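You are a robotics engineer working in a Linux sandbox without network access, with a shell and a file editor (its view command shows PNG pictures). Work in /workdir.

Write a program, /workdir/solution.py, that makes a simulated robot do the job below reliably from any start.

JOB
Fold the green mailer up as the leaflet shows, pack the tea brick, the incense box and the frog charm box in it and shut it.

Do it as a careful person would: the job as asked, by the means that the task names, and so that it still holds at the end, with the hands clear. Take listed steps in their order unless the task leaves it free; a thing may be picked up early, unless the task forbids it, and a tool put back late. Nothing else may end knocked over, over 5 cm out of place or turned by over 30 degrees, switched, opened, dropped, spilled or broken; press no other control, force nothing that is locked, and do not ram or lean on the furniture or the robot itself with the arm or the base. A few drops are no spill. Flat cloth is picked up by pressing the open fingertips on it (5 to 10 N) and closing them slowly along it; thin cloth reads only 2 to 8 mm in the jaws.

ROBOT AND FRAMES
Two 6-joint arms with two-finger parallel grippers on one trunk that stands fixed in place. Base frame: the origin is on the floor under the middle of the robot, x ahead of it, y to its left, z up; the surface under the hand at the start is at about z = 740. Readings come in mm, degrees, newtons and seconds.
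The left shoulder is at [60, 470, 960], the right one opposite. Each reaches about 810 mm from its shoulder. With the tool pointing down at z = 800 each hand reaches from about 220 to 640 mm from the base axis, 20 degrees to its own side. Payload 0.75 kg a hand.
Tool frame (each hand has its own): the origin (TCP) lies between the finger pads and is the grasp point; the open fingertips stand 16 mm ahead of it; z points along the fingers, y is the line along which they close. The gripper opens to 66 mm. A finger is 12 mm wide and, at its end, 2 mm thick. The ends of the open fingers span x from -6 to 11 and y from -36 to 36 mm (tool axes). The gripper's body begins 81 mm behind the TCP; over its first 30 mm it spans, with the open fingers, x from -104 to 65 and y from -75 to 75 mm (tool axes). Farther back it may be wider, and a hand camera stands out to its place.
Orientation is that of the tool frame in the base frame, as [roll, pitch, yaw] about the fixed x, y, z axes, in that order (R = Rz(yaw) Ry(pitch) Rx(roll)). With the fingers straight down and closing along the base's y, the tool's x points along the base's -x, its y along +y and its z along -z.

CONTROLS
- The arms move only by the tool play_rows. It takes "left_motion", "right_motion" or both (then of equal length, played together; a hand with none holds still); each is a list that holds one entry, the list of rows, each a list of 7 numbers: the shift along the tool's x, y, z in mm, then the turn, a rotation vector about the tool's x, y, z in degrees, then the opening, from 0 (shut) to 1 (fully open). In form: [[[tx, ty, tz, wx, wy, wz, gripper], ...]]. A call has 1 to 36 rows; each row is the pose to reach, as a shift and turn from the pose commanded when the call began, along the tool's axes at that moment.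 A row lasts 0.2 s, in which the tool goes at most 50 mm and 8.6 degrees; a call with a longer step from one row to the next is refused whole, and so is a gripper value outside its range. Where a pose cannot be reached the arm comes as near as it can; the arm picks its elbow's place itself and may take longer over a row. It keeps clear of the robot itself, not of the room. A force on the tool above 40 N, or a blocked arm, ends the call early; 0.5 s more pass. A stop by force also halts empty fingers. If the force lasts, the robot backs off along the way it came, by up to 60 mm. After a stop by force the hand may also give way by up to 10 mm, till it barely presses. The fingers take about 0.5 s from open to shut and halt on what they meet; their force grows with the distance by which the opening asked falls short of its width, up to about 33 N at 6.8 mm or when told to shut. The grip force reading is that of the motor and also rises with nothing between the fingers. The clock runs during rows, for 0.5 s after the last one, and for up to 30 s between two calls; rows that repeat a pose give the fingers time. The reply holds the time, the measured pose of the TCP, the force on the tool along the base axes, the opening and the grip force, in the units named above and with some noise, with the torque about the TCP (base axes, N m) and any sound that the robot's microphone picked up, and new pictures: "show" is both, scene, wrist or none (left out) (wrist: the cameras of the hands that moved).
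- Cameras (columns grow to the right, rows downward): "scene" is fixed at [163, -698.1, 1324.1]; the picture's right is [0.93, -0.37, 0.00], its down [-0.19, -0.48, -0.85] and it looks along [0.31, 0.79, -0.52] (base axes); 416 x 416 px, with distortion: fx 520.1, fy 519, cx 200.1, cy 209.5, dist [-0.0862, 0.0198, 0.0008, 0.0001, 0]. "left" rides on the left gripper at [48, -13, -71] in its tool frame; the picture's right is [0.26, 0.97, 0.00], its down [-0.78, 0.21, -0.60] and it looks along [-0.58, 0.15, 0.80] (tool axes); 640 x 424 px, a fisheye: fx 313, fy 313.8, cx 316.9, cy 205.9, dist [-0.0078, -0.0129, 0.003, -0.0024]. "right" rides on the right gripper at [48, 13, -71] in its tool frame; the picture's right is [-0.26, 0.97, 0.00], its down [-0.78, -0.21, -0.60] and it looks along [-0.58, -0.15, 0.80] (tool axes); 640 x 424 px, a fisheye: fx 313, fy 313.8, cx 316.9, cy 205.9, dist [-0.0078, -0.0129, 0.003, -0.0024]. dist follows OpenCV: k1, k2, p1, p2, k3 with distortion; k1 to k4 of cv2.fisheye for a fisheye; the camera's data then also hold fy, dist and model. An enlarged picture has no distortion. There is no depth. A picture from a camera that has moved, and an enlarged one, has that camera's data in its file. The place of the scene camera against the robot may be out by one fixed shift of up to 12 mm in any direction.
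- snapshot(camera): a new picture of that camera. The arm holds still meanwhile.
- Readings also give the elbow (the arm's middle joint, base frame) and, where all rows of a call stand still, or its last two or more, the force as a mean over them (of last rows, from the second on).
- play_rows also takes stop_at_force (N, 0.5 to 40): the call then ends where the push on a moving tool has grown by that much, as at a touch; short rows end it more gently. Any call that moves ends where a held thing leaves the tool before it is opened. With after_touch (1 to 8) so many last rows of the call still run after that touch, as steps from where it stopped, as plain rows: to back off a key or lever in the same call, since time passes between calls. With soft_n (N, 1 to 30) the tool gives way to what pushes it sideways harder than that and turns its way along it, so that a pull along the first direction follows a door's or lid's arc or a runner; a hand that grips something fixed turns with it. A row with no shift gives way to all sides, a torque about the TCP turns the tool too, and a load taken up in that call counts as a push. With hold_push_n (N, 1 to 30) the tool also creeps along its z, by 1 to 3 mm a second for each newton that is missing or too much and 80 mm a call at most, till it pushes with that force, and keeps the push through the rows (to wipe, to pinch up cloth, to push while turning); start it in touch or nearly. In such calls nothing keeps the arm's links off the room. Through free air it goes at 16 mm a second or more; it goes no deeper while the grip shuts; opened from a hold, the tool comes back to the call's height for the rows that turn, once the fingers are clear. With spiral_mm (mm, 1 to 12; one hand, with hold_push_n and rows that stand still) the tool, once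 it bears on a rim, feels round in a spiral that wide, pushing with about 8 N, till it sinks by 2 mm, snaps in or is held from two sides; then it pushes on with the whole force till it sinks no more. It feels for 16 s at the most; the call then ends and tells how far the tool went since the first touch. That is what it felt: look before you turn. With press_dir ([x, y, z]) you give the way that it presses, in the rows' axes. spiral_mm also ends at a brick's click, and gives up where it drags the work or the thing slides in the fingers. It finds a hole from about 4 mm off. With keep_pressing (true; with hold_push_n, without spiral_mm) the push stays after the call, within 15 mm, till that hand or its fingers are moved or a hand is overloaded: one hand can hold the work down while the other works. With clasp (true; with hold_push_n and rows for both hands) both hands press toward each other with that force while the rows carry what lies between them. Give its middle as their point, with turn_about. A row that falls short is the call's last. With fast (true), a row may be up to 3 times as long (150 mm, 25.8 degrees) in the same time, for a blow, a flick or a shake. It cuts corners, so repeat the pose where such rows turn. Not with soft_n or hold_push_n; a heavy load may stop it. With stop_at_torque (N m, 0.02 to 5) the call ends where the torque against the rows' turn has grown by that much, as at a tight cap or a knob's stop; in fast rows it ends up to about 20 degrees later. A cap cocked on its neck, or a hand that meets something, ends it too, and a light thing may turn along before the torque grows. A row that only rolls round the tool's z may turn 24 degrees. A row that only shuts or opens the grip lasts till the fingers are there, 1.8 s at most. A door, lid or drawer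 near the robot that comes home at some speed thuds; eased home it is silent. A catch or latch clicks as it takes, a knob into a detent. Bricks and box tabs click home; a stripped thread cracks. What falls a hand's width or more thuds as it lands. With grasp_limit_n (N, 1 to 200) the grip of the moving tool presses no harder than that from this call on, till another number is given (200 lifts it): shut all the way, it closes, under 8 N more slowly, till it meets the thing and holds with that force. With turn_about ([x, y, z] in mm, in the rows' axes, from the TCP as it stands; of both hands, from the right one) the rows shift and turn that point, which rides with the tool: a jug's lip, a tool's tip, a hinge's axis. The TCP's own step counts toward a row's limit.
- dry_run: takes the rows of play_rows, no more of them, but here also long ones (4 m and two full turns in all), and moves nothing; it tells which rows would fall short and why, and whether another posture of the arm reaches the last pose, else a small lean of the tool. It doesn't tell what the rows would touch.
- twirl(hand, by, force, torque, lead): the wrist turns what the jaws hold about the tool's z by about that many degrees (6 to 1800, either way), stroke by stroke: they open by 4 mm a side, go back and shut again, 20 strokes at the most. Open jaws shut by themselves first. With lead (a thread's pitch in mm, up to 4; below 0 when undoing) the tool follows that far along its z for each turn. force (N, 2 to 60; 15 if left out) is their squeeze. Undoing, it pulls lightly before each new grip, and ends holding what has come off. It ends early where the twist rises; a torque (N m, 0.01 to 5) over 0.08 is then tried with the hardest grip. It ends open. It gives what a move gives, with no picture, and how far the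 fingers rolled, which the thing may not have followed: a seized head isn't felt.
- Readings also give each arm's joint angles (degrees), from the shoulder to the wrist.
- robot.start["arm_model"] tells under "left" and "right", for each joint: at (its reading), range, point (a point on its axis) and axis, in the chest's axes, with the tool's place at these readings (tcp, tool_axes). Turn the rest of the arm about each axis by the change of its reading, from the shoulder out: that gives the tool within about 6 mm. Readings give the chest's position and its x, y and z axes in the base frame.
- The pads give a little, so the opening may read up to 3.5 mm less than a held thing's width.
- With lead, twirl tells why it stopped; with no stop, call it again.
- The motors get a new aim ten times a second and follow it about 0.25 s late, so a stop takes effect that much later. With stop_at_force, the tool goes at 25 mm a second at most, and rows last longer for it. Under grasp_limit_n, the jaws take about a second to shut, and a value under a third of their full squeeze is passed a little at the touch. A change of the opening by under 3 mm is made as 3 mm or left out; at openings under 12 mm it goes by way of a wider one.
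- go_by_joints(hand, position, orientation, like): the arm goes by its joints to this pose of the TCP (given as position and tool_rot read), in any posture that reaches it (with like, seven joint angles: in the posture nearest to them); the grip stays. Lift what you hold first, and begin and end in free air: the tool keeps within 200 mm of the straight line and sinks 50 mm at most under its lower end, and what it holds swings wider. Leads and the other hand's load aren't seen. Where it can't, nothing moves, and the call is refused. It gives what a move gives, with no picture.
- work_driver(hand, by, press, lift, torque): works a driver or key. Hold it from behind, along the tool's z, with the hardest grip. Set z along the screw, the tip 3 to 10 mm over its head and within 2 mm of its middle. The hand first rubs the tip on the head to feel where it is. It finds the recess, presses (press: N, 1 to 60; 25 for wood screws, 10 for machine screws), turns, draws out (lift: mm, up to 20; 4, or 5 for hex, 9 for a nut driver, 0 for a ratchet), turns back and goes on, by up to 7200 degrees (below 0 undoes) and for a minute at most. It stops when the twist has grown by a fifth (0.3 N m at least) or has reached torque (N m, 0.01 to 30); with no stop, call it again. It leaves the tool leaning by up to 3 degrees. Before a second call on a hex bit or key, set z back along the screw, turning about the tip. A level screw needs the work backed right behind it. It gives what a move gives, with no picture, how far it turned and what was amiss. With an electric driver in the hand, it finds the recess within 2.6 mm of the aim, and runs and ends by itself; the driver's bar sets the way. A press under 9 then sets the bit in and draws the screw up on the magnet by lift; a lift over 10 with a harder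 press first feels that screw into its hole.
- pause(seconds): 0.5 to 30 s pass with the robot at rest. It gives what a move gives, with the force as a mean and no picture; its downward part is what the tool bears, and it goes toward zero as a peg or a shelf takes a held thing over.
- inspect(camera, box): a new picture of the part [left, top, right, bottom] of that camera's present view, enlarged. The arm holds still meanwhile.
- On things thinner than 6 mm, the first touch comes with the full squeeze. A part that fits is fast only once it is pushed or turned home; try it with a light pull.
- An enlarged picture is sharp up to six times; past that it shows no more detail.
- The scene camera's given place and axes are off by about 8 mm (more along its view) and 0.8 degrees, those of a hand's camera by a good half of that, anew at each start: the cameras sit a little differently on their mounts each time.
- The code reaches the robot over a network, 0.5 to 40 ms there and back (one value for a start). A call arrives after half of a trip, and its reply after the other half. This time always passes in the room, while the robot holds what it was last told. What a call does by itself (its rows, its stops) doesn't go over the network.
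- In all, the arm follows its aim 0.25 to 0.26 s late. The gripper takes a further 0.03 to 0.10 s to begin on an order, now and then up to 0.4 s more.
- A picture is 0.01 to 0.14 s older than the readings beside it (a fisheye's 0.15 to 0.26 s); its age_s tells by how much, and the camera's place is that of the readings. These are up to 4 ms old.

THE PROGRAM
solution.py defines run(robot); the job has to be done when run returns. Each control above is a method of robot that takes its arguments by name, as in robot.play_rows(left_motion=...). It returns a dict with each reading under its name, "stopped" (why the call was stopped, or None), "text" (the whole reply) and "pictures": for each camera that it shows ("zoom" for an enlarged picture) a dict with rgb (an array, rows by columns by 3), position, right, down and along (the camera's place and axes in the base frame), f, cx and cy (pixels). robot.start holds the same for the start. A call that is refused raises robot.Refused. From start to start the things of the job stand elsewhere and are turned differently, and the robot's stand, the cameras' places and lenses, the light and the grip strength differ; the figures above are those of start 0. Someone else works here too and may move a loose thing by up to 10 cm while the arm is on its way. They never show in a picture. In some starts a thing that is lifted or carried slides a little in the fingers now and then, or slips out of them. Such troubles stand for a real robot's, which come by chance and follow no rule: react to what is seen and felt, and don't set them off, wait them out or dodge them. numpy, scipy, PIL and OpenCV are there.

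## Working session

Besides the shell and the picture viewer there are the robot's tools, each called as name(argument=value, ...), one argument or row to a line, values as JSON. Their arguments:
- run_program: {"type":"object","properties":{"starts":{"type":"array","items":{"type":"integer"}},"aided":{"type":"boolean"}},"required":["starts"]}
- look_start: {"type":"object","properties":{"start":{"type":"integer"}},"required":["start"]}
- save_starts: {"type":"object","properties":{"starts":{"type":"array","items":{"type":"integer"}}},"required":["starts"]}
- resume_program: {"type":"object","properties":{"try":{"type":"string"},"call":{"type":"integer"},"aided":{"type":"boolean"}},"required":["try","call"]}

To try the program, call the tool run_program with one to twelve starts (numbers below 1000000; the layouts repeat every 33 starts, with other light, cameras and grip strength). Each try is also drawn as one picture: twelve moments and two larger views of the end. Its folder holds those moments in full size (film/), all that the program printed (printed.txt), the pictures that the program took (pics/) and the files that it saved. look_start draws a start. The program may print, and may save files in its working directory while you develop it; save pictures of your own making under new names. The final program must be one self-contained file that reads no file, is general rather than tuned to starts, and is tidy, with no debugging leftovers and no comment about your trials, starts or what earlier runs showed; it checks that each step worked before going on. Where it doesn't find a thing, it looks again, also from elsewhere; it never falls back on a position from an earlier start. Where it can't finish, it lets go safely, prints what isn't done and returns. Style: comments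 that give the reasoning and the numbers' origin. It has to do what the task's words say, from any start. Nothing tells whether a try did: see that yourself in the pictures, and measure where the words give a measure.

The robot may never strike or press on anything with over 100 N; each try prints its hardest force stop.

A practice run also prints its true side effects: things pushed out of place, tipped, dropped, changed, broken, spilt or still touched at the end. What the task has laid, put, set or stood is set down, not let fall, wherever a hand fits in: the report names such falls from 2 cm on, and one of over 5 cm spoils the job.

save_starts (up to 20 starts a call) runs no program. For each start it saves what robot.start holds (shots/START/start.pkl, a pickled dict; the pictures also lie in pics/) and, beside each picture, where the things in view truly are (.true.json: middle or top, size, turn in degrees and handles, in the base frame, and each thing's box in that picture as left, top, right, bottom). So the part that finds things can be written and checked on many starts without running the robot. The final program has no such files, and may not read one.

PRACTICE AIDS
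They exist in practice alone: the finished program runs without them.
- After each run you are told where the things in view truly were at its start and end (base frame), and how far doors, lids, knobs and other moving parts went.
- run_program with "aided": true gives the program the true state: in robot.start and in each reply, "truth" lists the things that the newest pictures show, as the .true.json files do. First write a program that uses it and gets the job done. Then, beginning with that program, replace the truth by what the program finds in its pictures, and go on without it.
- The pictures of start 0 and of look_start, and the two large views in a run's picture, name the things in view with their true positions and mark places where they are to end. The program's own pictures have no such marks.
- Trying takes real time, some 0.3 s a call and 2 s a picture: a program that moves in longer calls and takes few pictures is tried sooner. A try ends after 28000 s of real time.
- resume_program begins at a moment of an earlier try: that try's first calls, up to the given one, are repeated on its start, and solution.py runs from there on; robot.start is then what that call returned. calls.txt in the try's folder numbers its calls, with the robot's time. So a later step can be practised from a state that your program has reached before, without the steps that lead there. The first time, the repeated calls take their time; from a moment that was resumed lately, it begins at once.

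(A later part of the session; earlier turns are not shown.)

```bash
cd /workdir; cat > tmp/j2.py <<'E'
exec(open('/workdir/dev/env.py').read())
np.set_printoptions(precision=2,suppress=True,linewidth=200)
L=load(sys.argv[1]); h=sys.argv[2]; prev=None
for d in L[int(sys.argv[3]):int(sys.argv[4])]:
    if 'left_position' not in d: continue
    a=d['arm'][h]; p,R=a['pose']; s=-1 if R[2,1]>0 else 1; t=p+R@V(3.5,s*a['gap']/2,16)
    if prev is not None and np.abs(a['qc']-prev['qc']).max()>0:
        print(d['n'],'tip',rz(-7)@(t-V(337,30,740)),a['gap'],'mv',(a['q']-prev['q']).round(1),'lead',(a['qc']-a['q']).round(1),np.round(d[h+'_wrist_force']))
    prev=a
E
python3 tmp/j2.py 019_start14 left 0 8; echo; python3 tmp/j2.py 018_start14 left 0 18; echo;  python3 tmp/j2.py 017_start14 left 0 50 | awk 'NR%5==3||NR%5==4'
```

```text
42 tip [175.63 138.68  11.12] 66.0 mv [ 1.8  2.9 -4.2 -4.6  3.3  4.8] lead [ 0.3 -0.3 -0.9 -0.3  0.2  0.4] [-6.  4.  0.]
43 tip [177.81 135.44   2.86] 66.0 mv [ 0.2  1.1 -0.3 -0.1 -1.5 -0.2] lead [ 0.1 -0.1 -0.5  0.2  0.   0. ] [-0.  1.  2.]
44 tip [181.1  131.97   2.29] 42.9 mv [-0.8  0.2  0.  -0.5  0.4  0.3] lead [ 0.9 -0.3 -0.6  0.8 -0.5 -0.3] [-2.  7.  6.]
45 tip [180.91 132.06   4.25] 42.4 mv [ 0.  -0.2  0.  -0.1  0.3 -0. ] lead [ 0.8 -3.  -0.6  0.8  0.1 -0.2] [ 3.  4. -4.]
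46 tip [175.23 120.72  29.03] 41.5 mv [ 1.1 -2.1 -1.3  0.3  3.4  0.8] lead [ 0.2 -2.8 -0.9 -0.1  0.   0.4] [-1.  1. -4.]
48 tip [174.68 102.13  45.58] 41.5 mv [ 1.6  0.7 -5.  -0.7  4.2  2.5] lead [ 0.1 -0.3 -0.9  0.   0.1  0.1] [-7.  5.  1.]

42 tip [175.71 138.03  11.55] 66.0 mv [ 0.5  1.3 -0.9  0.2 -0.5  0.3] lead [ 0.2 -0.2 -0.8 -0.1 -0.2  0.3] [-6.  4.  1.]
43 tip [175.61 137.53   2.36] 66.0 mv [ 0.1  1.1 -0.1  0.1 -0.9 -0. ] lead [ 0.2 -0.1 -0.6  0.1 -0.6 -0.3] [-5.  4.  5.]
45 tip [178.81 131.81   2.33] 43.6 mv [-0.6  0.3  0.  -0.4 -0.  -0.1] lead [ 0.7 -0.1 -0.7  0.5 -0.7 -0.3] [-7.  9. 12.]
47 tip [178.8  131.88   2.89] 43.4 mv [ 0.1 -0.1  0.  -0.2  0.   0.3] lead [ 0.7 -2.7 -0.7  0.7 -0.2 -0.5] [-0.  5. -3.]
49 tip [178.68 132.06   3.26] 43.4 mv [ 0.  -0.  -0.  -0.1  0.1  0. ] lead [ 0.7 -2.8 -0.7  0.8 -0.2 -0.5] [ 2.  4. -3.]
51 tip [178.61 131.93   3.85] 43.2 mv [ 0.  -0.1 -0.  -0.   0.1 -0. ] lead [ 0.7 -2.9 -0.7  0.8 -0.1 -0.5] [ 2.  4. -5.]
53 tip [178.77 132.03   4.26] 43.4 mv [ 0.  -0.  -0.  -0.1  0.   0. ] lead [ 0.7 -2.9 -0.7  0.8 -0.  -0.5] [ 3.  3. -3.]
55 tip [178.74 131.86   6.71] 43.2 mv [-0.  -0.3 -0.  -0.   0.3 -0. ] lead [ 0.7 -2.9 -0.7  0.8 -0.1 -0.4] [ 2.  3. -4.]
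57 tip [178.61 131.76   8.73] 43.2 mv [ 0.  -0.2 -0.  -0.1  0.3  0.1] lead [ 0.6 -3.  -0.7  0.8 -0.  -0.1] [ 3.  4. -4.]

44 tip [177.68 132.86   2.39] 52.0 mv [-0.2  0.2 -0.  -0.4  0.1  0.2] lead [ 0.4 -0.2 -0.5  0.5 -0.7 -0.5] [-6.  6.  9.]
45 tip [177.57 131.92  14.06] 51.6 mv [ 0.1 -1.3 -0.  -0.3  1.2  0.3] lead [ 0.4 -2.9 -0.9  0.1  0.4  0.2] [ 3.  1. -4.]
51 tip [175.87 132.62   2.32] 53.4 mv [-0.2  0.3 -0.3 -0.4  0.2  0.7] lead [ 0.3 -0.1 -0.8  0.2 -0.5 -0.4] [-11.  10.   8.]
52 tip [175.73 132.29  12.35] 52.8 mv [ 0.  -1.  -0.4 -0.3  1.7  0.1] lead [ 0.4 -3.1 -0.9 -0.2  0.1  0.4] [-1.  3. -4.]
58 tip [178.58 132.24   2.27] 52.0 mv [-0.2  0.2 -0.  -0.2 -0.   0. ] lead [ 0.4 -0.2 -0.6  0.2 -0.6 -0.3] [-4.  6. 11.]
59 tip [177.75 131.75  13.57] 51.4 mv [ 0.1 -1.3 -0.  -0.2  1.4  0.2] lead [ 0.5 -2.9 -1.  -0.2  0.3  0.5] [ 1. -1. -3.]
65 tip [178.81 131.73   2.09] 50.7 mv [-0.2  0.3 -0.2 -0.2  0.1  0.2] lead [ 0.4 -0.1 -0.8  0.2 -0.5 -0.3] [-10.   9.   9.]
66 tip [178.28 131.86  10.96] 49.9 mv [ 0.  -0.9 -0.2 -0.3  1.4  0.3] lead [ 0.5 -3.2 -1.1 -0.1  0.3  0.4] [-1.  4. -4.]
72 tip [179.74 131.39   2.45] 46.0 mv [-0.4  0.3 -0.  -0.5  0.3  0.4] lead [ 0.5 -0.  -0.9  0.5 -0.6 -0.4] [-10.  10.   8.]
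73 tip [179.57 130.87  12.82] 45.4 mv [ 0.1 -0.9 -0.5 -0.5  1.8  0.5] lead [ 0.6 -3.1 -0.8  0.3 -0.2  0. ] [-2.  4. -4.]
79 tip [182.67 130.98   2.56] 48.3 mv [-0.5  0.2 -0.  -0.3  0.4 -0.2] lead [ 0.5 -0.1 -0.7  0.7 -0.5 -0.3] [-10.  10.   7.]
80 tip [181.65 129.22  14.56] 47.4 mv [ 0.2 -1.3 -0.1 -0.3  1.4  0.3] lead [ 0.4 -2.8 -1.   0.3  0.3  0.4] [-1.  1. -3.]
86 tip [182.48 131.03   2.47] 55.6 mv [-0.2  0.2 -0.1  0.1 -0.3 -0.1] lead [ 0.3 -0.2 -0.5  0.1 -0.4 -0.2] [-3.  5.  9.]
87 tip [179.62 129.44  16.06] 55.0 mv [ 0.4 -1.5 -0.1 -0.5  1.9  0.6] lead [ 0.1 -2.7 -0.9 -0.1 -0.   0.2] [ 0.  0. -2.]
```

```bash
cd /workdir/dev; python3 - <<'E'
s=open('ctl.py').read()
s=s.replace("""            for q,g in path:
                m=np.abs(q-ref)>0.08;""","""            for q,g,*F in path:
                if F: a.push=F[0]
                m=np.abs(q-ref)>0.08;""")
s=s.replace("""        a=s.A[h]; q=a.qd.copy(); p0,R0=a.pose(q); p0=p0+16*R0[:,2]; g0=a.grip; out=[]
        for p,R,g in way:
""","""        a=s.A[h]; q=a.qd.copy(); p0,R0=a.pose(q); p0=p0+16*R0[:,2]; g0=a.grip; out=[]; F0=a.push
        for p,R,g,*F in way:
            F=s.M@np.asarray(F[0],float) if F else F0
""")
s=s.replace("""                out.append((q,g0+(g-g0)*k/n))
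            p0,R0,g0=p,R,g""","""                out.append((q,g0+(g-g0)*k/n,F0+(F-F0)*k/n))
            p0,R0,g0,F0=p,R,g,F""")
open('ctl.py','w').write(s)
E
cat > ops.py <<'E'
UP=V(0,0,1)
def scoop(b,h,E,u,L,R,top,P=8):
    E=V(*E,0); u=V(*u,0); d=lower((0,0,0),R)[0]
    b.go(**{h:lower(E-4*u+[0,0,10],R)},v=8); b.go(**{h:lower(E-4*u+[0,0,.5],R)},v=2)
    p=b.tip(h)-d; z=p[2]; e=E-4*u+[0,0,z-1]; D=9
    b.go(**{h:[lower(e+u*k*D/4,R,1-k*D/4/33) for k in range(1,5)]}); g=1-D/33; d=lower((0,0,0),R,g)[0]
    p=b.tip(h)-d; e=E+u*((p-E)@u)+z*UP; print('   down z',z,'contact',p)
    b.go(**{h:[(*lower(e-UP,R,g),u*P*k) for k in(.4,.7,1,1)]})
    b.go(**{h:[lower(e+UP*k,R,g) for k in(.5,.5,1.5)]},v=.75)
    H=e+u*L
    def at(a,r=L,P=P):
        w=-u*np.cos(np.radians(a))+UP*np.sin(np.radians(a)); return (H+r*w+d,R,g,-P*w)
    b.go(**{h:[at(a) for a in np.arange(3,top+.1,1.5)]})
    return at
E
cat > e8.py <<'E'
def run(robot):
    b=Bot(robot,14,pickle.loads(STATE))
    try:
        b.frame(); at_=(175,100,30); Rs=tool(-90,8,90)
        at=scoop(b,'left',(175,135.8),(0,-1),58.7,Rs,9); b.look('s9',at=at_,mm=90)
        for a0,a1 in((9,15),(15,21),(21,30),(30,45),(45,60)):
            b.go(left=[at(a) for a in np.arange(a0+1.5,a1+.1,1.5)]); b.look(f's{a1}',at=at_,mm=90)
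        b.go(left=[at(60,58,4),at(60,58,0),at(60,75,0)],v=4); b.look('free',at=at_,mm=90)
        b.call('pause',seconds=20); b.look('wait',at=at_,mm=90); b.mark('a')
        R=tool(-90,25,90); P=lambda a,r=45:shut(V(175,77.1,1.5)+rx(a)@V(0,r,-3.5),R)
        b.go(left=[(None,None,0),shut((175,160,60),R),P(15,70),P(15)])
        for top in(60,75,90,105,120):
            b.go(left=[P(a) for a in np.arange(top-39,top+.1,3)]); b.look(f'p{top}',at=at_,mm=90)
            b.go(left=[P(a) for a in np.arange(top,top-40,-3)]); b.look(f'f{top}',at=at_,mm=90)
        b.call('pause',seconds=25); b.look('wait',at=at_,mm=90); b.mark('b')
    finally: b.save()
E
sed -i 's/R=tool(-90,25,90); P=/R=tool(-90,12,90); P=/' e8.py
ST=016/a ./mk.sh kin.py clear.py ctl.py ops.py e8.py
```

```text
(no output)
```

resume_program(
  try="016_start14",
  call=41,
  aided=true,
)

```text
start 14: the program ran to its end; ended at 159 s after 44 calls; force stops 0; side effects: post box lid is still touched; post box left dust is still touched; picture: runs/020_start14/film.png
truly, at the start (base frame, mm): green mailer middle [336.0, 28.0, 741.0], turned -83.0 degrees; tea brick middle [613.0, 257.0, 748.0], turned -56.0 degrees; green mailer inside top [340.0, 29.0, 743.0], turned -83.0 degrees; incense box middle [611.0, -247.0, 748.0], turned 165.0 degrees; frog charm box middle [409.0, -309.0, 748.0], turned 163.0 degrees; green mailer left outer wall middle [320.0, 149.0, 741.0], turned to -0.0 degrees (shut 90.0, open 0.0); green mailer left wall top middle [316.0, 186.0, 741.0], turned to -0.0 degrees (shut 90.0, open 0.0); green mailer left back ear middle [404.0, 145.0, 741.0], turned to 0.0 degrees (shut 90.0, open 0.0); green mailer left inner wall middle [311.0, 221.0,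 741.0], turned to -0.0 degrees (shut 90.0, open 0.0); green mailer left front ear middle [240.0, 124.0, 741.0], turned to -0.0 degrees (shut 90.0, open 0.0); green mailer back wall middle [420.0, 39.0, 741.0], turned to -0.0 degrees (shut 90.0, open 0.0); green mailer front wall middle [253.0, 17.0, 741.0], turned to 0.0 degrees (shut 90.0, open 0.0); green mailer left lid wing middle [487.0, 150.0, 741.0], turned to 0.0 degrees (shut 90.0, open 0.0); green mailer right inner wall middle [361.0, -165.0, 741.0], turned to -0.0 degrees (shut 90.0, open 0.0); green mailer right wall top middle [357.0, -129.0, 741.0], turned to -0.0 degrees (shut 90.0, open 0.0); green mailer lid middle [501.0, 50.0, 741.0], turned to -0.0 degrees (shut 90.0, open 0.0)
truly, at the end (base frame, mm): green mailer middle [338.0, 33.0, 742.0], turned -85.0 degrees; tea brick middle [613.0, 257.0, 748.0], turned -56.0 degrees; green mailer inside top [342.0, 33.0, 743.0], turned -85.0 degrees; incense box middle [611.0, -247.0, 748.0], turned 165.0 degrees; green mailer left lid wing middle [496.0, 129.0, 766.0], turned to 81.1 degrees (shut 90.0, open 0.0); green mailer right lid wing middle [513.0, -53.0, 742.0], turned to 0.1 degrees (shut 90.0, open 0.0); green mailer lid middle [504.0, 48.0, 741.0], turned to 0.0 degrees (shut 90.0, open 0.0); green mailer right back ear middle [431.0, -66.0, 742.0], turned to 0.1 degrees (shut 90.0, open 0.0); green mailer tuck flap middle [583.0, 56.0, 742.0], turned to 0.1 degrees (shut 90.0, open 0.0); green mailer back wall middle [422.0, 40.0, 741.0], turned to -0.0 degrees (shut 90.0, open 0.0); green mailer left back ear middle [411.0, 147.0, 742.0], turned to 0.0 degrees (shut 90.0, open 0.0); green mailer right outer wall middle [350.0, -89.0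, 742.0], turned to 0.0 degrees (shut 90.0, open 0.0); green mailer left outer wall middle [327.0, 154.0, 742.0], turned to 0.0 degrees (shut 90.0, open 0.0); green mailer left wall top middle [324.0, 191.0, 742.0], turned to -0.0 degrees (shut 90.0, open 0.0); green mailer right wall top middle [353.0, -126.0, 742.0], turned to -0.0 degrees (shut 90.0, open 0.0); green mailer left inner wall middle [320.0, 227.0, 742.0], turned to -0.0 degrees (shut 90.0, open 0.0)
truly, parts that move: green mailer left outer wall turns from 90 (shut) to 0 (open) degrees: -0 at the start, -0 to -0 on the way, 0 at the end; green mailer left wall top turns from 90 (shut) to 0 (open) degrees: -0 at the start, -0 to -0 on the way, -0 at the end; green mailer left back ear turns from 90 (shut) to 0 (open) degrees: 0 at the start, 0 to 0 on the way, 0 at the end; green mailer left inner wall turns from 90 (shut) to 0 (open) degrees: -0 at the start, -0 to -0 on the way, -0 at the end; green mailer left front ear turns from 90 (shut) to 0 (open) degrees: -0 at the start, -0 to -0 on the way, -0 at the end; green mailer back wall turns from 90 (shut) to 0 (open) degrees: -0 at the start, -0 to -0 on the way, -0 at the end; green mailer front wall turns from 90 (shut) to 0 (open) degrees: 0 at the start, 0 to 0 on the way, 0 at the end; green mailer left lid wing turns from 90 (shut) to 0 (open) degrees: 0 at the start, 0 to 115.8 on the way, 81.1 at the end
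   down z 2.158777101488333 contact [176.3 133.1   2.1]
s9 L [ 0.9  0.  -2.2] [ 0.  6. -3.] R [1.7 0.1 2.5] [ 2. -2. 27.] m 337 31 742 6 0 | llw=6.2
s15 L [ 0.7  0.5 -1.9] [-1.  9. -3.] R [1.7 0.1 2.5] [ 2. -1. 28.] m 337 31 742 6 0 | llw=12.6
s21 L [ 0.5  0.9 -2.5] [ 0.  8. -2.] R [1.7 0.1 2.6] [ 2. -1. 27.] m 337 31 742 6 0 | llw=18.0
s30 L [ 0.6  1.5 -2. ] [ 2.  7. -2.] R [1.7 0.1 2.6] [ 2. -1. 28.] m 337 31 742 6 0 | llw=27.2
s45 L [ 0.2  0.9 -0.5] [-1.  7.  0.] R [1.7 0.1 2.6] [ 2. -0. 26.] m 337 31 742 6 0 | llw=44.2
s60 L [ 0.6  7.5 -6. ] [-8. 13.  8.] R [1.7 0.1 2.5] [ 3.  0. 26.] m 337 31 742 6 0 | llw=51.3
free L [0.6 0.4 1.1] [ 6. -5. -2.] R [1.6 0.2 2.5] [ 1. -1. 27.] m 337 31 742 6 0 | llw=23.4
wait L [0.5 1.9 4.9] [ 3. -2. -1.] R [1.5 0.2 2.6] [ 1. -0. 27.] m 337 31 742 6 0 | llw=23.4
MARK a 62
p60 L [1.6 2.  3.6] [-9.  8.  7.] R [ 2.1 -0.5  2.6] [ 2. -1. 27.] m 338 32 742 5 0 | llw=64.4
f60 L [4.1 9.5 1.3] [-3.  9.  7.] R [ 2.2 -0.7  2.5] [ 2. -2. 28.] m 338 33 742 5 0 | llw=28.3
p75 L [3.1 2.3 1.6] [-6.  6.  4.] R [ 2.1 -0.5  2.6] [-0. -1. 28.] m 339 33 742 5 0 | llw=75.1
f75 L [4.  5.4 3.1] [-0.  6.  7.] R [ 2.2 -0.6  2.6] [ 2. -1. 28.] m 339 33 742 5 0 | llw=44.0
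p90 L [1.  1.7 0.2] [-6.  7.  2.] R [ 2.  -0.5  2.6] [ 0. -2. 28.] m 339 33 742 5 0 | llw=88.0
f90 L [ 2.4 -0.3  4.2] [ 7. -3.  0.] R [ 2.1 -0.5  2.6] [ 2. -2. 28.] m 338 33 742 5 0 | llw=61.1
p105 L [ 0.9  2.4 -0.9] [-6.  6.  1.] R [ 2.  -0.5  2.6] [ 0. -2. 28.] m 338 33 742 5 0 | llw=99.4
f105 L [ 1.2 -1.1  2.5] [ 6. -4. -1.] R [ 2.  -0.5  2.6] [ 1. -2. 27.] m 338 33 742 5 0 | llw=72.1
p120 L [ 0.7  1.7 -0.6] [-6.  7.  1.] R [ 2.  -0.5  2.6] [ 0. -2. 28.] m 338 33 742 5 0 | llw=115.8
f120 L [ 1.3 -1.2  1.3] [ 7. -5. -2.] R [ 2.  -0.5  2.6] [ 1. -1. 27.] m 338 33 742 5 0 | llw=83.6
wait L [ 2.4 -0.3  6.3] [ 1. -0. -1.] R [ 2.  -0.5  2.6] [ 1. -2. 28.] m 338 33 742 5 0 | llw=81.1
MARK b 85
```

```bash
cd /workdir/dev; cat > e8.py <<'E'
def run(robot):
    b=Bot(robot,14,pickle.loads(STATE))
    try:
        b.frame(); at_=(175,100,30)
        R=tool(-90,12,90); P=lambda a,r=45:shut(V(175,77.1,1.5)+rx(a)@V(0,r,-3.5),R)
        b.go(left=P(30,60)); b.look('free',at=at_,mm=90); b.call('pause',seconds=30); b.look('wait',at=at_,mm=90)
        for top in(100,120,135,150,165):
            b.go(left=[P(a) for a in np.arange(40,top+.1,5)]); b.look(f'p{top}',at=at_,mm=90)
            b.go(left=[P(a) for a in np.arange(top,39,-5)]); b.look(f'f{top}',at=at_,mm=90)
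        b.call('pause',seconds=30); b.look('wait',at=at_,mm=90); b.mark('c')
    finally: b.save()
E
ST=020/b ./mk.sh kin.py clear.py ctl.py ops.py e8.py
```

```text
(no output)
```

resume_program(
  try="020_start14",
  call=85,
  aided=true,
)

```text
start 14: the program ran to its end; ended at 270 s after 26 calls; force stops 0; side effects: post box lid is still touched; picture: runs/021_start14/film.png
truly, at the start (base frame, mm): green mailer middle [336.0, 28.0, 741.0], turned -83.0 degrees; tea brick middle [613.0, 257.0, 748.0], turned -56.0 degrees; green mailer inside top [340.0, 29.0, 743.0], turned -83.0 degrees; incense box middle [611.0, -247.0, 748.0], turned 165.0 degrees; frog charm box middle [409.0, -309.0, 748.0], turned 163.0 degrees; green mailer left outer wall middle [320.0, 149.0, 741.0], turned to -0.0 degrees (shut 90.0, open 0.0); green mailer left wall top middle [316.0, 186.0, 741.0], turned to -0.0 degrees (shut 90.0, open 0.0); green mailer left back ear middle [404.0, 145.0, 741.0], turned to 0.0 degrees (shut 90.0, open 0.0); green mailer left inner wall middle [311.0, 221.0, 741.0], turned to -0.0 degrees (shut 90.0, open 0.0); green mailer left front ear middle [240.0, 124.0, 741.0], turned to -0.0 degrees (shut 90.0, open 0.0); green mailer back wall middle [420.0, 39.0, 741.0], turned to -0.0 degrees (shut 90.0, open 0.0); green mailer front wall middle [253.0, 17.0, 741.0], turned to 0.0 degrees (shut 90.0, open 0.0); green mailer left lid wing middle [487.0, 150.0, 741.0], turned to 0.0 degrees (shut 90.0, open 0.0); green mailer right inner wall middle [361.0, -165.0, 741.0], turned to -0.0 degrees (shut 90.0, open 0.0); green mailer right wall top middle [357.0, -129.0, 741.0], turned to -0.0 degrees (shut 90.0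, open 0.0); green mailer lid middle [501.0, 50.0, 741.0], turned to -0.0 degrees (shut 90.0, open 0.0)
truly, at the end (base frame, mm): green mailer middle [338.0, 33.0, 742.0], turned -85.0 degrees; tea brick middle [613.0, 257.0, 748.0], turned -56.0 degrees; green mailer inside top [342.0, 33.0, 743.0], turned -85.0 degrees; incense box middle [611.0, -247.0, 748.0], turned 165.0 degrees; green mailer right lid wing middle [513.0, -53.0, 742.0], turned to 0.2 degrees (shut 90.0, open 0.0); green mailer left lid wing middle [496.0, 126.0, 766.0], turned to 88.3 degrees (shut 90.0, open 0.0); green mailer lid middle [504.0, 48.0, 741.0], turned to 0.0 degrees (shut 90.0, open 0.0); green mailer right back ear middle [431.0, -66.0, 742.0], turned to 0.1 degrees (shut 90.0, open 0.0); green mailer left back ear middle [411.0, 147.0, 742.0], turned to 0.0 degrees (shut 90.0, open 0.0); green mailer tuck flap middle [582.0, 56.0, 742.0], turned to 0.1 degrees (shut 90.0, open 0.0); green mailer back wall middle [422.0, 41.0, 741.0], turned to -0.0 degrees (shut 90.0, open 0.0); green mailer right outer wall middle [350.0, -89.0, 741.0], turned to 0.0 degrees (shut 90.0, open 0.0); green mailer left outer wall middle [327.0, 154.0, 742.0], turned to -0.0 degrees (shut 90.0, open 0.0); green mailer left wall top middle [324.0, 191.0, 742.0], turned to -0.0 degrees (shut 90.0, open 0.0); green mailer right wall top middle [353.0, -125.0, 741.0], turned to -0.0 degrees (shut 90.0, open 0.0); green mailer left inner wall middle [320.0, 227.0, 742.0], turned to -0.0 degrees (shut 90.0, open 0.0)
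truly, parts that move: green mailer left outer wall turns from 90 (shut) to 0 (open) degrees: -0 at the start, -0 to -0 on the way, -0 at the end; green mailer left wall top turns from 90 (shut) to 0 (open) degrees: -0 at the start, -0 to -0 on the way, -0 at the end; green mailer left back ear turns from 90 (shut) to 0 (open) degrees: 0 at the start, 0 to 0 on the way, 0 at the end; green mailer left inner wall turns from 90 (shut) to 0 (open) degrees: -0 at the start, -0 to -0 on the way, -0 at the end; green mailer left front ear turns from 90 (shut) to 0 (open) degrees: -0 at the start, -0 to -0 on the way, -0 at the end; green mailer back wall turns from 90 (shut) to 0 (open) degrees: -0 at the start, -0 to -0 on the way, -0 at the end; green mailer front wall turns from 90 (shut) to 0 (open) degrees: 0 at the start, 0 to 0 on the way, 0 at the end; green mailer left lid wing turns from 90 (shut) to 0 (open) degrees: 0 at the start, 0 to 164.7 on the way, 88.3 at the end
free L [ 1.2 -0.9  1.5] [ 7. -4. -3.] R [ 1.9 -0.6  2.5] [ 1. -2. 28.] m 338 33 742 5 0 | llw=60.4
wait L [ 2.  -0.5  6.5] [ 2. -1. -1.] R [ 1.8 -0.6  2.5] [ 2. -2. 28.] m 338 33 742 5 0 | llw=60.4
p100 L [ 0.6  1.6 -0.8] [-6.  5.  2.] R [ 1.8 -0.6  2.5] [ 1. -1. 27.] m 338 33 742 5 0 | llw=97.2
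f100 L [ 1.1 -1.1  4. ] [ 6. -5. -2.] R [ 1.8 -0.6  2.5] [ 1. -2. 27.] m 338 33 742 5 0 | llw=60.4
p120 L [ 0.8  2.2 -1.4] [-7.  6.  2.] R [ 1.8 -0.6  2.5] [ 1. -2. 27.] m 338 33 742 5 0 | llw=117.6
f120 L [ 2.9 -1.9  4.3] [ 6. -5. -2.] R [ 1.8 -0.6  2.5] [ 0. -2. 28.] m 338 33 742 5 0 | llw=63.5
p135 L [ 0.6  2.4 -1.1] [-7.  6.  2.] R [ 1.8 -0.6  2.5] [ 1. -2. 28.] m 338 33 742 5 0 | llw=133.1
f135 L [ 2.  -0.1  3.5] [ 5. -3. -2.] R [ 1.8 -0.6  2.5] [ 2. -2. 27.] m 338 33 742 5 0 | llw=70.6
p150 L [ 0.2  2.4 -1. ] [-8.  7.  2.] R [ 1.8 -0.6  2.5] [ 2. -1. 27.] m 338 33 742 5 0 | llw=149.2
f150 L [ 1.2 -1.4  3. ] [ 7. -4. -2.] R [ 1.8 -0.6  2.5] [ 1. -2. 29.] m 338 33 742 5 0 | llw=79.2
p165 L [ 0.7  1.1 -0.2] [-6.  6.  2.] R [ 1.8 -0.6  2.5] [ 1. -0. 28.] m 338 33 742 5 0 | llw=164.7
f165 L [0.9 0.1 1.9] [ 7. -6. -3.] R [ 1.8 -0.6  2.5] [ 1. -2. 28.] m 338 33 742 5 0 | llw=88.3
wait L [2.6 0.5 6.9] [ 3. -2. -2.] R [ 1.7 -0.6  2.5] [ 1. -1. 28.] m 338 33 742 5 0 | llw=88.3
MARK c 111
```

```bash
cd /workdir/dev
cat > e8.py <<'E'
def run(robot):
    b=Bot(robot,14,pickle.loads(STATE))
    try:
        b.frame(); at_=(175,100,30)
        R=tool(-90,0,90); P=lambda a,r=50:shut(V(175,77.1,1.5)+rx(a)@V(0,r,3.5),R)
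        b.go(left=[shut((175,130,80),R),shut((175,55,80),R),P(115)])
        for top in(70,50,30,10,0):
            b.go(left=[P(a) for a in np.arange(110,top-.1,-5)]); b.look(f'p{top}',at=at_,mm=90)
            b.go(left=[P(a) for a in np.arange(top,116,5)]); b.look(f'f{top}',at=at_,mm=90)
        b.mark('d')
    finally: b.save()
E
ST=021/c ./mk.sh kin.py clear.py ctl.py ops.py e8.py
```

```text
(no output)
```

resume_program(
  try="021_start14",
  call=111,
  aided=true,
)

```text
start 14: the program crashed; ended at 270 s after 0 calls; force stops 0; side effects: post box lid is still touched; picture: runs/022_start14/film.png
truly, at the start (base frame, mm): green mailer middle [336.0, 28.0, 741.0], turned -83.0 degrees; tea brick middle [613.0, 257.0, 748.0], turned -56.0 degrees; green mailer inside top [340.0, 29.0, 743.0], turned -83.0 degrees; incense box middle [611.0, -247.0, 748.0], turned 165.0 degrees; frog charm box middle [409.0, -309.0, 748.0], turned 163.0 degrees; green mailer left outer wall middle [320.0, 149.0, 741.0], turned to -0.0 degrees (shut 90.0, open 0.0); green mailer left wall top middle [316.0, 186.0, 741.0], turned to -0.0 degrees (shut 90.0, open 0.0); green mailer left back ear middle [404.0, 145.0, 741.0], turned to 0.0 degrees (shut 90.0, open 0.0); green mailer left inner wall middle [311.0, 221.0, 741.0], turned to -0.0 degrees (shut 90.0, open 0.0); green mailer left front ear middle [240.0, 124.0, 741.0], turned to -0.0 degrees (shut 90.0, open 0.0); green mailer back wall middle [420.0, 39.0, 741.0], turned to -0.0 degrees (shut 90.0, open 0.0); green mailer front wall middle [253.0, 17.0, 741.0], turned to 0.0 degrees (shut 90.0, open 0.0); green mailer left lid wing middle [487.0, 150.0, 741.0], turned to 0.0 degrees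 (shut 90.0, open 0.0); green mailer right inner wall middle [361.0, -165.0, 741.0], turned to -0.0 degrees (shut 90.0, open 0.0); green mailer right wall top middle [357.0, -129.0, 741.0], turned to -0.0 degrees (shut 90.0, open 0.0); green mailer lid middle [501.0, 50.0, 741.0], turned to -0.0 degrees (shut 90.0, open 0.0)
truly, at the end (base frame, mm): green mailer middle [338.0, 33.0, 742.0], turned -85.0 degrees; tea brick middle [613.0, 257.0, 748.0], turned -56.0 degrees; green mailer inside top [342.0, 33.0, 743.0], turned -85.0 degrees; incense box middle [611.0, -247.0, 748.0], turned 165.0 degrees; green mailer right lid wing middle [513.0, -53.0, 742.0], turned to 0.2 degrees (shut 90.0, open 0.0); green mailer left lid wing middle [496.0, 126.0, 766.0], turned to 88.3 degrees (shut 90.0, open 0.0); green mailer lid middle [504.0, 48.0, 741.0], turned to 0.0 degrees (shut 90.0, open 0.0); green mailer right back ear middle [431.0, -66.0, 742.0], turned to 0.1 degrees (shut 90.0, open 0.0); green mailer left back ear middle [411.0, 147.0, 742.0], turned to 0.0 degrees (shut 90.0, open 0.0); green mailer tuck flap middle [582.0, 56.0, 742.0], turned to 0.1 degrees (shut 90.0, open 0.0); green mailer back wall middle [422.0, 41.0, 741.0], turned to -0.0 degrees (shut 90.0, open 0.0); green mailer right outer wall middle [350.0, -89.0, 741.0], turned to 0.0 degrees (shut 90.0, open 0.0); green mailer left outer wall middle [327.0, 154.0, 742.0], turned to -0.0 degrees (shut 90.0, open 0.0); green mailer left wall top middle [324.0, 191.0, 742.0], turned to -0.0 degrees (shut 90.0, open 0.0); green mailer right wall top middle [353.0, -125.0, 741.0], turned to -0.0 degrees (shut 90.0, open 0.0); green mailer left inner wall middle [320.0, 227.0, 742.0], turned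 to -0.0 degrees (shut 90.0, open 0.0)
truly, parts that move: green mailer left outer wall turns from 90 (shut) to 0 (open) degrees: -0 at the start, -0 to -0 on the way, -0 at the end; green mailer left wall top turns from 90 (shut) to 0 (open) degrees: -0 at the start, -0 to -0 on the way, -0 at the end; green mailer left back ear turns from 90 (shut) to 0 (open) degrees: 0 at the start, 0 to 0 on the way, 0 at the end; green mailer left inner wall turns from 90 (shut) to 0 (open) degrees: -0 at the start, -0 to -0 on the way, -0 at the end; green mailer left front ear turns from 90 (shut) to 0 (open) degrees: -0 at the start, -0 to -0 on the way, -0 at the end; green mailer back wall turns from 90 (shut) to 0 (open) degrees: -0 at the start, -0 to -0 on the way, -0 at the end; green mailer front wall turns from 90 (shut) to 0 (open) degrees: 0 at the start, 0 to 0 on the way, 0 at the end; green mailer left lid wing turns from 90 (shut) to 0 (open) degrees: 0 at the start, 0 to 164.7 on the way, 88.3 at the end
CLOSE  111 hands 5 deck 99
Traceback (most recent call last):
  File "solution.py", line 317, in run
    b.go(left=[shut((175,130,80),R),shut((175,55,80),R),P(115)])
    ~~~~^^^^^^^^^^^^^^^^^^^^^^^^^^^^^^^^^^^^^^^^^^^^^^^^^^^^^^^^
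  File "solution.py", line 251, in go
    return s.play(Q,tag,**kw)
           ~~~~~~^^^^^^^^^^^^
  File "solution.py", line 214, in play
    if gp<6: raise RuntimeError('hands would meet')
             ^^^^^^^^^^^^^^^^^^^^^^^^^^^^^^^^^^^^^^
RuntimeError: hands would meet
```

```bash
cd /workdir; python3 dev/sheet.py 4 340 runs/021_start14/v*p120.png runs/021_start14/v*p165.png runs/021_start14/v*f165.png runs/022_start14/v*p0.png
```

```text
Traceback (most recent call last):
  File "/workdir/dev/sheet.py", line 12, in <module>
    cols=int(sys.argv[1]); w=int(sys.argv[2]); sheet(sys.argv[3:],'/workdir/tmp/s.png',cols,w or None)
                                               ~~~~~^^^^^^^^^^^^^^^^^^^^^^^^^^^^^^^^^^^^^^^^^^^^^^^^^^
  File "/workdir/dev/sheet.py", line 4, in sheet
    ims=[Image.open(f).convert('RGB') for f in files]
         ~~~~~~~~~~^^^
FileNotFoundError: [Errno 2] No such file or directory: 'runs/022_start14/v*p0.png'
```

View /workdir/tmp/s.png

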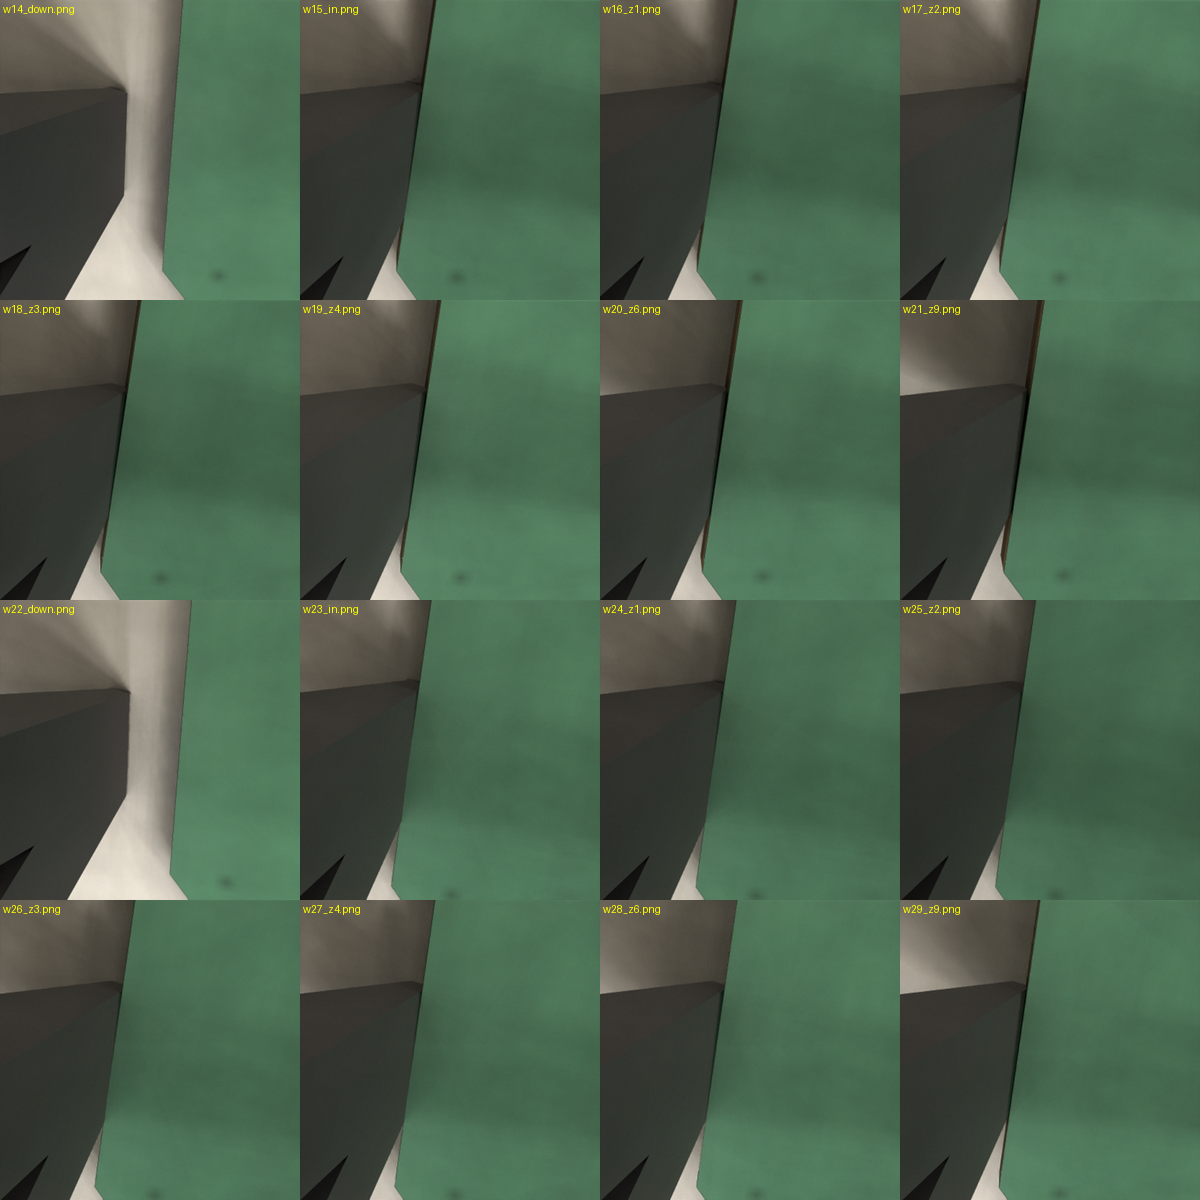

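```bash
cd /workdir/dev; cat >> ops.py <<'E'
def release(b,h,dz=40):
    a=b.A[h]; p,R,g=b.here(h); b.go(**{h:[(None,None,None,(0,0,0))]*2}); b.go(**{h:(p+[0,0,dz],None,None)},v=8)
def hold(b,h,p,R,N=20):
    p=V(*p,0); b.swing(**{h:shut(p+[0,0,60],R,0)})
    b.go(**{h:shut(p+[0,0,12],R,0)},v=8); b.go(**{h:shut(p+[0,0,4],R,0)},v=2); b.press(h,(0,0,-N))
def drag(b,x,y,yaw,Y=115,N=8):
    b.frame(); Rs={'left':tool(-60-b.yaw,15,0),'right':tool(60-b.yaw,15,0)}; P={'left':V(0,Y,0),'right':V(0,-Y,0)}
    b.swing(**{h:shut(P[h]+[0,0,70],Rs[h]) for h in HANDS})
    for z,v in((12,8),(4,2)): b.go(**{h:shut(P[h]+[0,0,z],Rs[h]) for h in HANDS},v=v)
    b.go(**{h:[(*shut(P[h]+[0,0,4],Rs[h]),(0,0,-N*k)) for k in(.5,1)] for h in HANDS})
    d=b.M.T@(V(x,y,740)-b.c); a=yaw-b.yaw; n=int(max(np.linalg.norm(d)/8,abs(a)/2.5))+1
    b.go(**{h:[shut(rz(a*k/n)@P[h]+d*k/n+[0,0,4],Rs[h]) for k in range(1,n+1)] for h in HANDS})
    b.go(**{h:[(None,None,None,(0,0,0))]*2 for h in HANDS}); b.go(**{h:(b.tip(h)+[0,0,60],None,None) for h in HANDS},v=8)
    b.look('dragged'); b.frame()
E
cat > e8.py <<'E'
def run(robot):
    b=Bot(robot,14,pickle.loads(STATE))
    try:
        b.frame(); at_=(175,100,30)
        R=tool(-90,12,90); P=lambda a,r=50:shut(V(175,77.1,1.5)+rx(a)@V(0,r,3.5),R)
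        b.go(left=[shut((175,130,80),R),shut((175,62,80),R),P(110)])
        for top in(60,30,0):
            b.go(left=[P(a) for a in np.arange(110,top-.1,-5)]); b.look(f'p{top}',at=at_,mm=90)
            b.go(left=[P(a) for a in np.arange(top,111,5)]); b.look(f'f{top}',at=at_,mm=90)
        b.go(left=(V(175,120,100),None,None)); release(b,'right',90)
        drag(b,385,0,0); b.mark('d')
        b.swing(left=shut((0,200,120),tool(-60,20,0)))
        hold(b,'right',(20,-75),tool(80,35,0)); b.look('held'); b.frame()
        Rs=rx(-18)@tool(0,6,90); at_=(-50,0,30)
        b.swing(left=lower((-122,45,50),Rs)); print(b.A['left'].q); b.mark('e')
        at=scoop(b,'left',(-117.8,45),(1,0),67.3,Rs,45); b.look('s45',at=at_,mm=130)
        b.go(left=[at(45,67,4),at(45,67,0),at(45,85,0)],v=4); b.look('free',at=at_,mm=130); b.mark('f')
        P=lambda a,r=55:shut(V(-50.5,45,1.5)+ry(a)@V(-r,0,-3.5),Rs)
        for top in(90,120,150,170):
            b.go(left=[P(10,85)]*(top==90)+[P(a) for a in np.arange(10 if top==90 else 30,top+.1,5)]); b.look(f'p{top}',at=at_,mm=130)
            b.go(left=[P(a) for a in np.arange(top,20,-5)]); b.look(f'f{top}',at=at_,mm=130)
    finally: b.save()
E
ST=021/c ./mk.sh kin.py clear.py ctl.py ops.py e8.py
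```

```text
(no output)
```

resume_program(
  try="021_start14",
  call=111,
  aided=true,
)

```text
start 14: the program crashed; ended at 350 s after 43 calls; force stops 0; side effects: post box is still touched; picture: runs/023_start14/film.png
truly, at the start (base frame, mm): green mailer middle [336.0, 28.0, 741.0], turned -83.0 degrees; tea brick middle [613.0, 257.0, 748.0], turned -56.0 degrees; green mailer inside top [340.0, 29.0, 743.0], turned -83.0 degrees; incense box middle [611.0, -247.0, 748.0], turned 165.0 degrees; frog charm box middle [409.0, -309.0, 748.0], turned 163.0 degrees; green mailer left outer wall middle [320.0, 149.0, 741.0], turned to -0.0 degrees (shut 90.0, open 0.0); green mailer left wall top middle [316.0, 186.0, 741.0], turned to -0.0 degrees (shut 90.0, open 0.0); green mailer left back ear middle [404.0, 145.0, 741.0], turned to 0.0 degrees (shut 90.0, open 0.0); green mailer left inner wall middle [311.0, 221.0, 741.0], turned to -0.0 degrees (shut 90.0, open 0.0); green mailer left front ear middle [240.0, 124.0, 741.0], turned to -0.0 degrees (shut 90.0, open 0.0); green mailer back wall middle [420.0, 39.0, 741.0], turned to -0.0 degrees (shut 90.0, open 0.0); green mailer front wall middle [253.0, 17.0, 741.0], turned to 0.0 degrees (shut 90.0, open 0.0); green mailer left lid wing middle [487.0, 150.0, 741.0], turned to 0.0 degrees (shut 90.0, open 0.0); green mailer right inner wall middle [361.0, -165.0, 741.0], turned to -0.0 degrees (shut 90.0, open 0.0); green mailer right wall top middle [357.0, -129.0, 741.0], turned to -0.0 degrees (shut 90.0, open 0.0); green mailer lid middle [501.0, 50.0, 741.0], turned to -0.0 degrees (shut 90.0, open 0.0)
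truly, at the end (base frame, mm): green mailer middle [386.0, 4.0, 741.0], turned -89.0 degrees; tea brick middle [613.0, 257.0, 748.0], turned -56.0 degrees; green mailer inside top [390.0, 4.0, 743.0], turned -89.0 degrees; incense box middle [611.0, -247.0, 748.0], turned 165.0 degrees; green mailer right outer wall middle [387.0, -118.0, 741.0], turned to 0.0 degrees (shut 90.0, open 0.0); green mailer right back ear middle [469.0, -102.0, 742.0], turned to 0.1 degrees (shut 90.0, open 0.0); green mailer front wall middle [302.0, 3.0, 742.0], turned to -0.0 degrees (shut 90.0, open 0.0); green mailer right wall top middle [387.0, -155.0, 742.0], turned to 0.1 degrees (shut 90.0, open 0.0); green mailer left front ear middle [302.0, 110.0, 742.0], turned to 0.0 degrees (shut 90.0, open 0.0); green mailer right front ear middle [304.0, -104.0, 742.0], turned to 0.0 degrees (shut 90.0, open 0.0); green mailer back wall middle [470.0, 5.0, 741.0], turned to 0.0 degrees (shut 90.0, open 0.0); green mailer right inner wall middle [388.0, -191.0, 742.0], turned to -0.0 degrees (shut 90.0, open 0.0); green mailer right lid wing middle [553.0, -96.0, 742.0], turned to 0.2 degrees (shut 90.0, open 0.0); green mailer left outer wall middle [384.0, 126.0, 742.0], turned to -0.0 degrees (shut 90.0, open 0.0); green mailer lid middle [552.0, 6.0, 742.0], turned to -0.0 degrees (shut 90.0, open 0.0); green mailer left wall top middle [384.0, 163.0, 742.0], turned to 0.1 degrees (shut 90.0, open 0.0)
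truly, parts that move: green mailer left outer wall turns from 90 (shut) to 0 (open) degrees: -0 at the start, -0 to -0 on the way, -0 at the end; green mailer left wall top turns from 90 (shut) to 0 (open) degrees: -0 at the start, -0 to 0.1 on the way, 0.1 at the end; green mailer left back ear turns from 90 (shut) to 0 (open) degrees: 0 at the start, 0 to 0.1 on the way, 0.1 at the end; green mailer left inner wall turns from 90 (shut) to 0 (open) degrees: -0 at the start, -0 to -0 on the way, 0 at the end; green mailer left front ear turns from 90 (shut) to 0 (open) degrees: -0 at the start, -0 to -0 on the way, 0 at the end; green mailer back wall turns from 90 (shut) to 0 (open) degrees: -0 at the start, -0 to -0 on the way, 0 at the end; green mailer front wall turns from 90 (shut) to 0 (open) degrees: 0 at the start, 0 to 0 on the way, -0 at the end; green mailer left lid wing turns from 90 (shut) to 0 (open) degrees: 0 at the start, 0 to 88.3 on the way, 29.4 at the end
p60 L [-0.2 -0.7  1.2] [ 8. -5. -2.] R [ 1.7 -0.6  2.5] [ 1. -1. 27.] m 338 33 742 5 0 | llw=59.9
f60 L [-1.   0.2 -1.6] [-8.  6.  1.] R [ 1.7 -0.6  2.5] [ 0. -1. 28.] m 338 33 742 5 0 | llw=69.2
p30 L [ 1.5 -1.1  1.5] [ 2. -1.  2.] R [ 1.7 -0.6  2.5] [ 1. -2. 28.] m 338 33 742 5 0 | llw=30.4
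f30 L [-0.8 -0.1 -1.1] [-7.  5.  1.] R [ 1.7 -0.6  2.5] [ 1. -1. 27.] m 338 33 742 5 0 | llw=60.2
p0 L [ 0.5 -0.1  0.2] [ 1. -0.  3.] R [ 1.7 -0.6  2.5] [ 1. -2. 27.] m 338 33 742 5 0 | 
f0 L [-0.8  0.3 -2.1] [-6.  6.  0.] R [ 1.7 -0.6  2.5] [ 0. -1. 28.] m 338 33 742 5 0 | llw=29.3
dragged L [-2.1 -0.1 -0.4] [-1.  0. -4.] R [ 0.2 -0.5 -1.3] [ 1.  0. -3.] m 384 3 742 1 0 | 
MARK d 135
held L [-0.4  0.3 -0.8] [ 4. -3. -1.] R [3.6 0.7 2. ] [ 1.  0. 28.] m 385 4 741 1 0 | 
[ 60.8  27.4 105.3   5.7  25.9 -31. ]
MARK e 143
   down z 1.1891387062192242 contact [-119.1   43.3    1.4]
s45 L [ 6.1  8.2 -7.9] [-2.  0. -4.] R [3.4 0.4 2. ] [ 2.  4. 26.] m 386 4 741 1 0 | 
free L [ 0.1 -0.4  0.2] [ 4. -5. -3.] R [3.4 0.4 1.9] [ 4.  3. 26.] m 386 4 741 1 0 | 
MARK f 152
CLOSE  152 hands 48 deck 0
!  153 ["left hand out of reach, approached as far as the arm can: row 5 (row 5: the arm would meet the robot's body; short by 15.0 mm and 0.0 degrees)"]
ERR L [-71.1  -0.6 -31.3] [ 0. -1.  2.] R [3.4 0.4 1.9] [ 1.  3. 27.] m 386 4 741 1 0 | 
Traceback (most recent call last):
  File "solution.py", line 345, in run
    b.go(left=[P(10,85)]*(top==90)+[P(a) for a in np.arange(10 if top==90 else 30,top+.1,5)]); b.look(f'p{top}',at=at_,mm=130)
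    ~~~~^^^^^^^^^^^^^^^^^^^^^^^^^^^^^^^^^^^^^^^^^^^^^^^^^^^^^^^^^^^^^^^^^^^^^^^^^^^^^^^^^^^^^
  File "solution.py", line 251, in go
    return s.play(Q,tag,**kw)
           ~~~~~~^^^^^^^^^^^^
  File "solution.py", line 234, in play
    if r['stopped'] or 'short' in r['text']: s.look('ERR'); raise RuntimeError(str(r['stopped']))
                                                            ^^^^^^^^^^^^^^^^^^^^^^^^^^^^^^^^^^^^^
RuntimeError: None
```

```bash
cd /workdir; cat > tmp/j2.py <<'E'
exec(open('/workdir/dev/env.py').read())
np.set_printoptions(precision=1,suppress=True,linewidth=200)
L=load(sys.argv[1]); h=sys.argv[2]; prev=None; x,y,yaw=map(float,sys.argv[5:8])
for d in L:
    if 'left_position' not in d: continue
    a=d['arm'][h]; p,R=a['pose']; s=-1 if R[2,1]>0 else 1; t=p+R@V(3.5,s*a['gap']/2,16)
    if prev is not None and int(sys.argv[3])<=d['n']<=int(sys.argv[4]) and np.abs(a['qc']-prev['qc']).max()>0:
        print(d['n'],'tip',rz(-yaw)@(t-V(x,y,740)),a['gap'],'mv',(a['q']-prev['q']).round(1),'lead',(a['qc']-a['q']).round(1),np.round(d[h+'_wrist_force']))
    prev=a
E
python3 tmp/j2.py 023_start14 left 143 151 385 4 1;  python3 dev/sheet.py 3 420 runs/021_start14/v*p165.png runs/023_start14/v*held.png runs/023_start14/v*s45.png
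```

```text
143 tip [-121.9   46.2   48.3] 66.0 mv [ 24.   18.2 -13.5  -8.   -5.2   0.7] lead [ 0.1 -0.4 -0.6  0.3 -0.4 -0.4] [-3.  6.  2.]
144 tip [-123.1   43.7   10.7] 66.0 mv [ 0.1  5.1  0.4  2.5 -5.9 -2.6] lead [ 0.  -0.2  0.1 -0.5 -0.3  0.6] [ 1. -1.  2.]
145 tip [-123.1   44.1    1.2] 66.0 mv [-0.   1.3  0.   0.6 -1.3 -0.9] lead [ 0.1 -0.1  0.  -0.7 -0.3  1.1] [-0.  2.  8.]
146 tip [-118.7   43.8    1.5] 48.1 mv [ 0.5 -0.   0.1 -0.3  0.1  0.8] lead [-0.5  0.1 -0.8 -0.4 -0.5  0.2] [-6.  7.  8.]
147 tip [-113.6   44.2    2.1] 48.1 mv [-0.2 -0.1  0.2 -1.8 -0.7  2.3] lead [-0.8 -2.5  0.   0.3 -0.9 -0.5] [-2. -4. -4.]
148 tip [-109.8   44.7    5.9] 47.5 mv [-0.4 -0.5  0.1 -0.3 -0.   0.2] lead [-0.5 -2.3 -0.1  0.5 -0.  -0.6] [ 3. -5. -4.]
149 tip [-92.7  53.   41. ] 47.5 mv [-2.7 -4.1 -2.   0.2  7.8 -2. ] lead [-0.2 -2.3 -1.1  0.3  0.5 -0.6] [-2.  0. -4.]
151 tip [-111.1   44.8   61.5] 47.5 mv [ 2.5 -3.   0.6 -0.8  1.5  2.2] lead [ 0.1 -2.3  0.1  0.   0.2  0. ] [ 4. -5. -3.]
```

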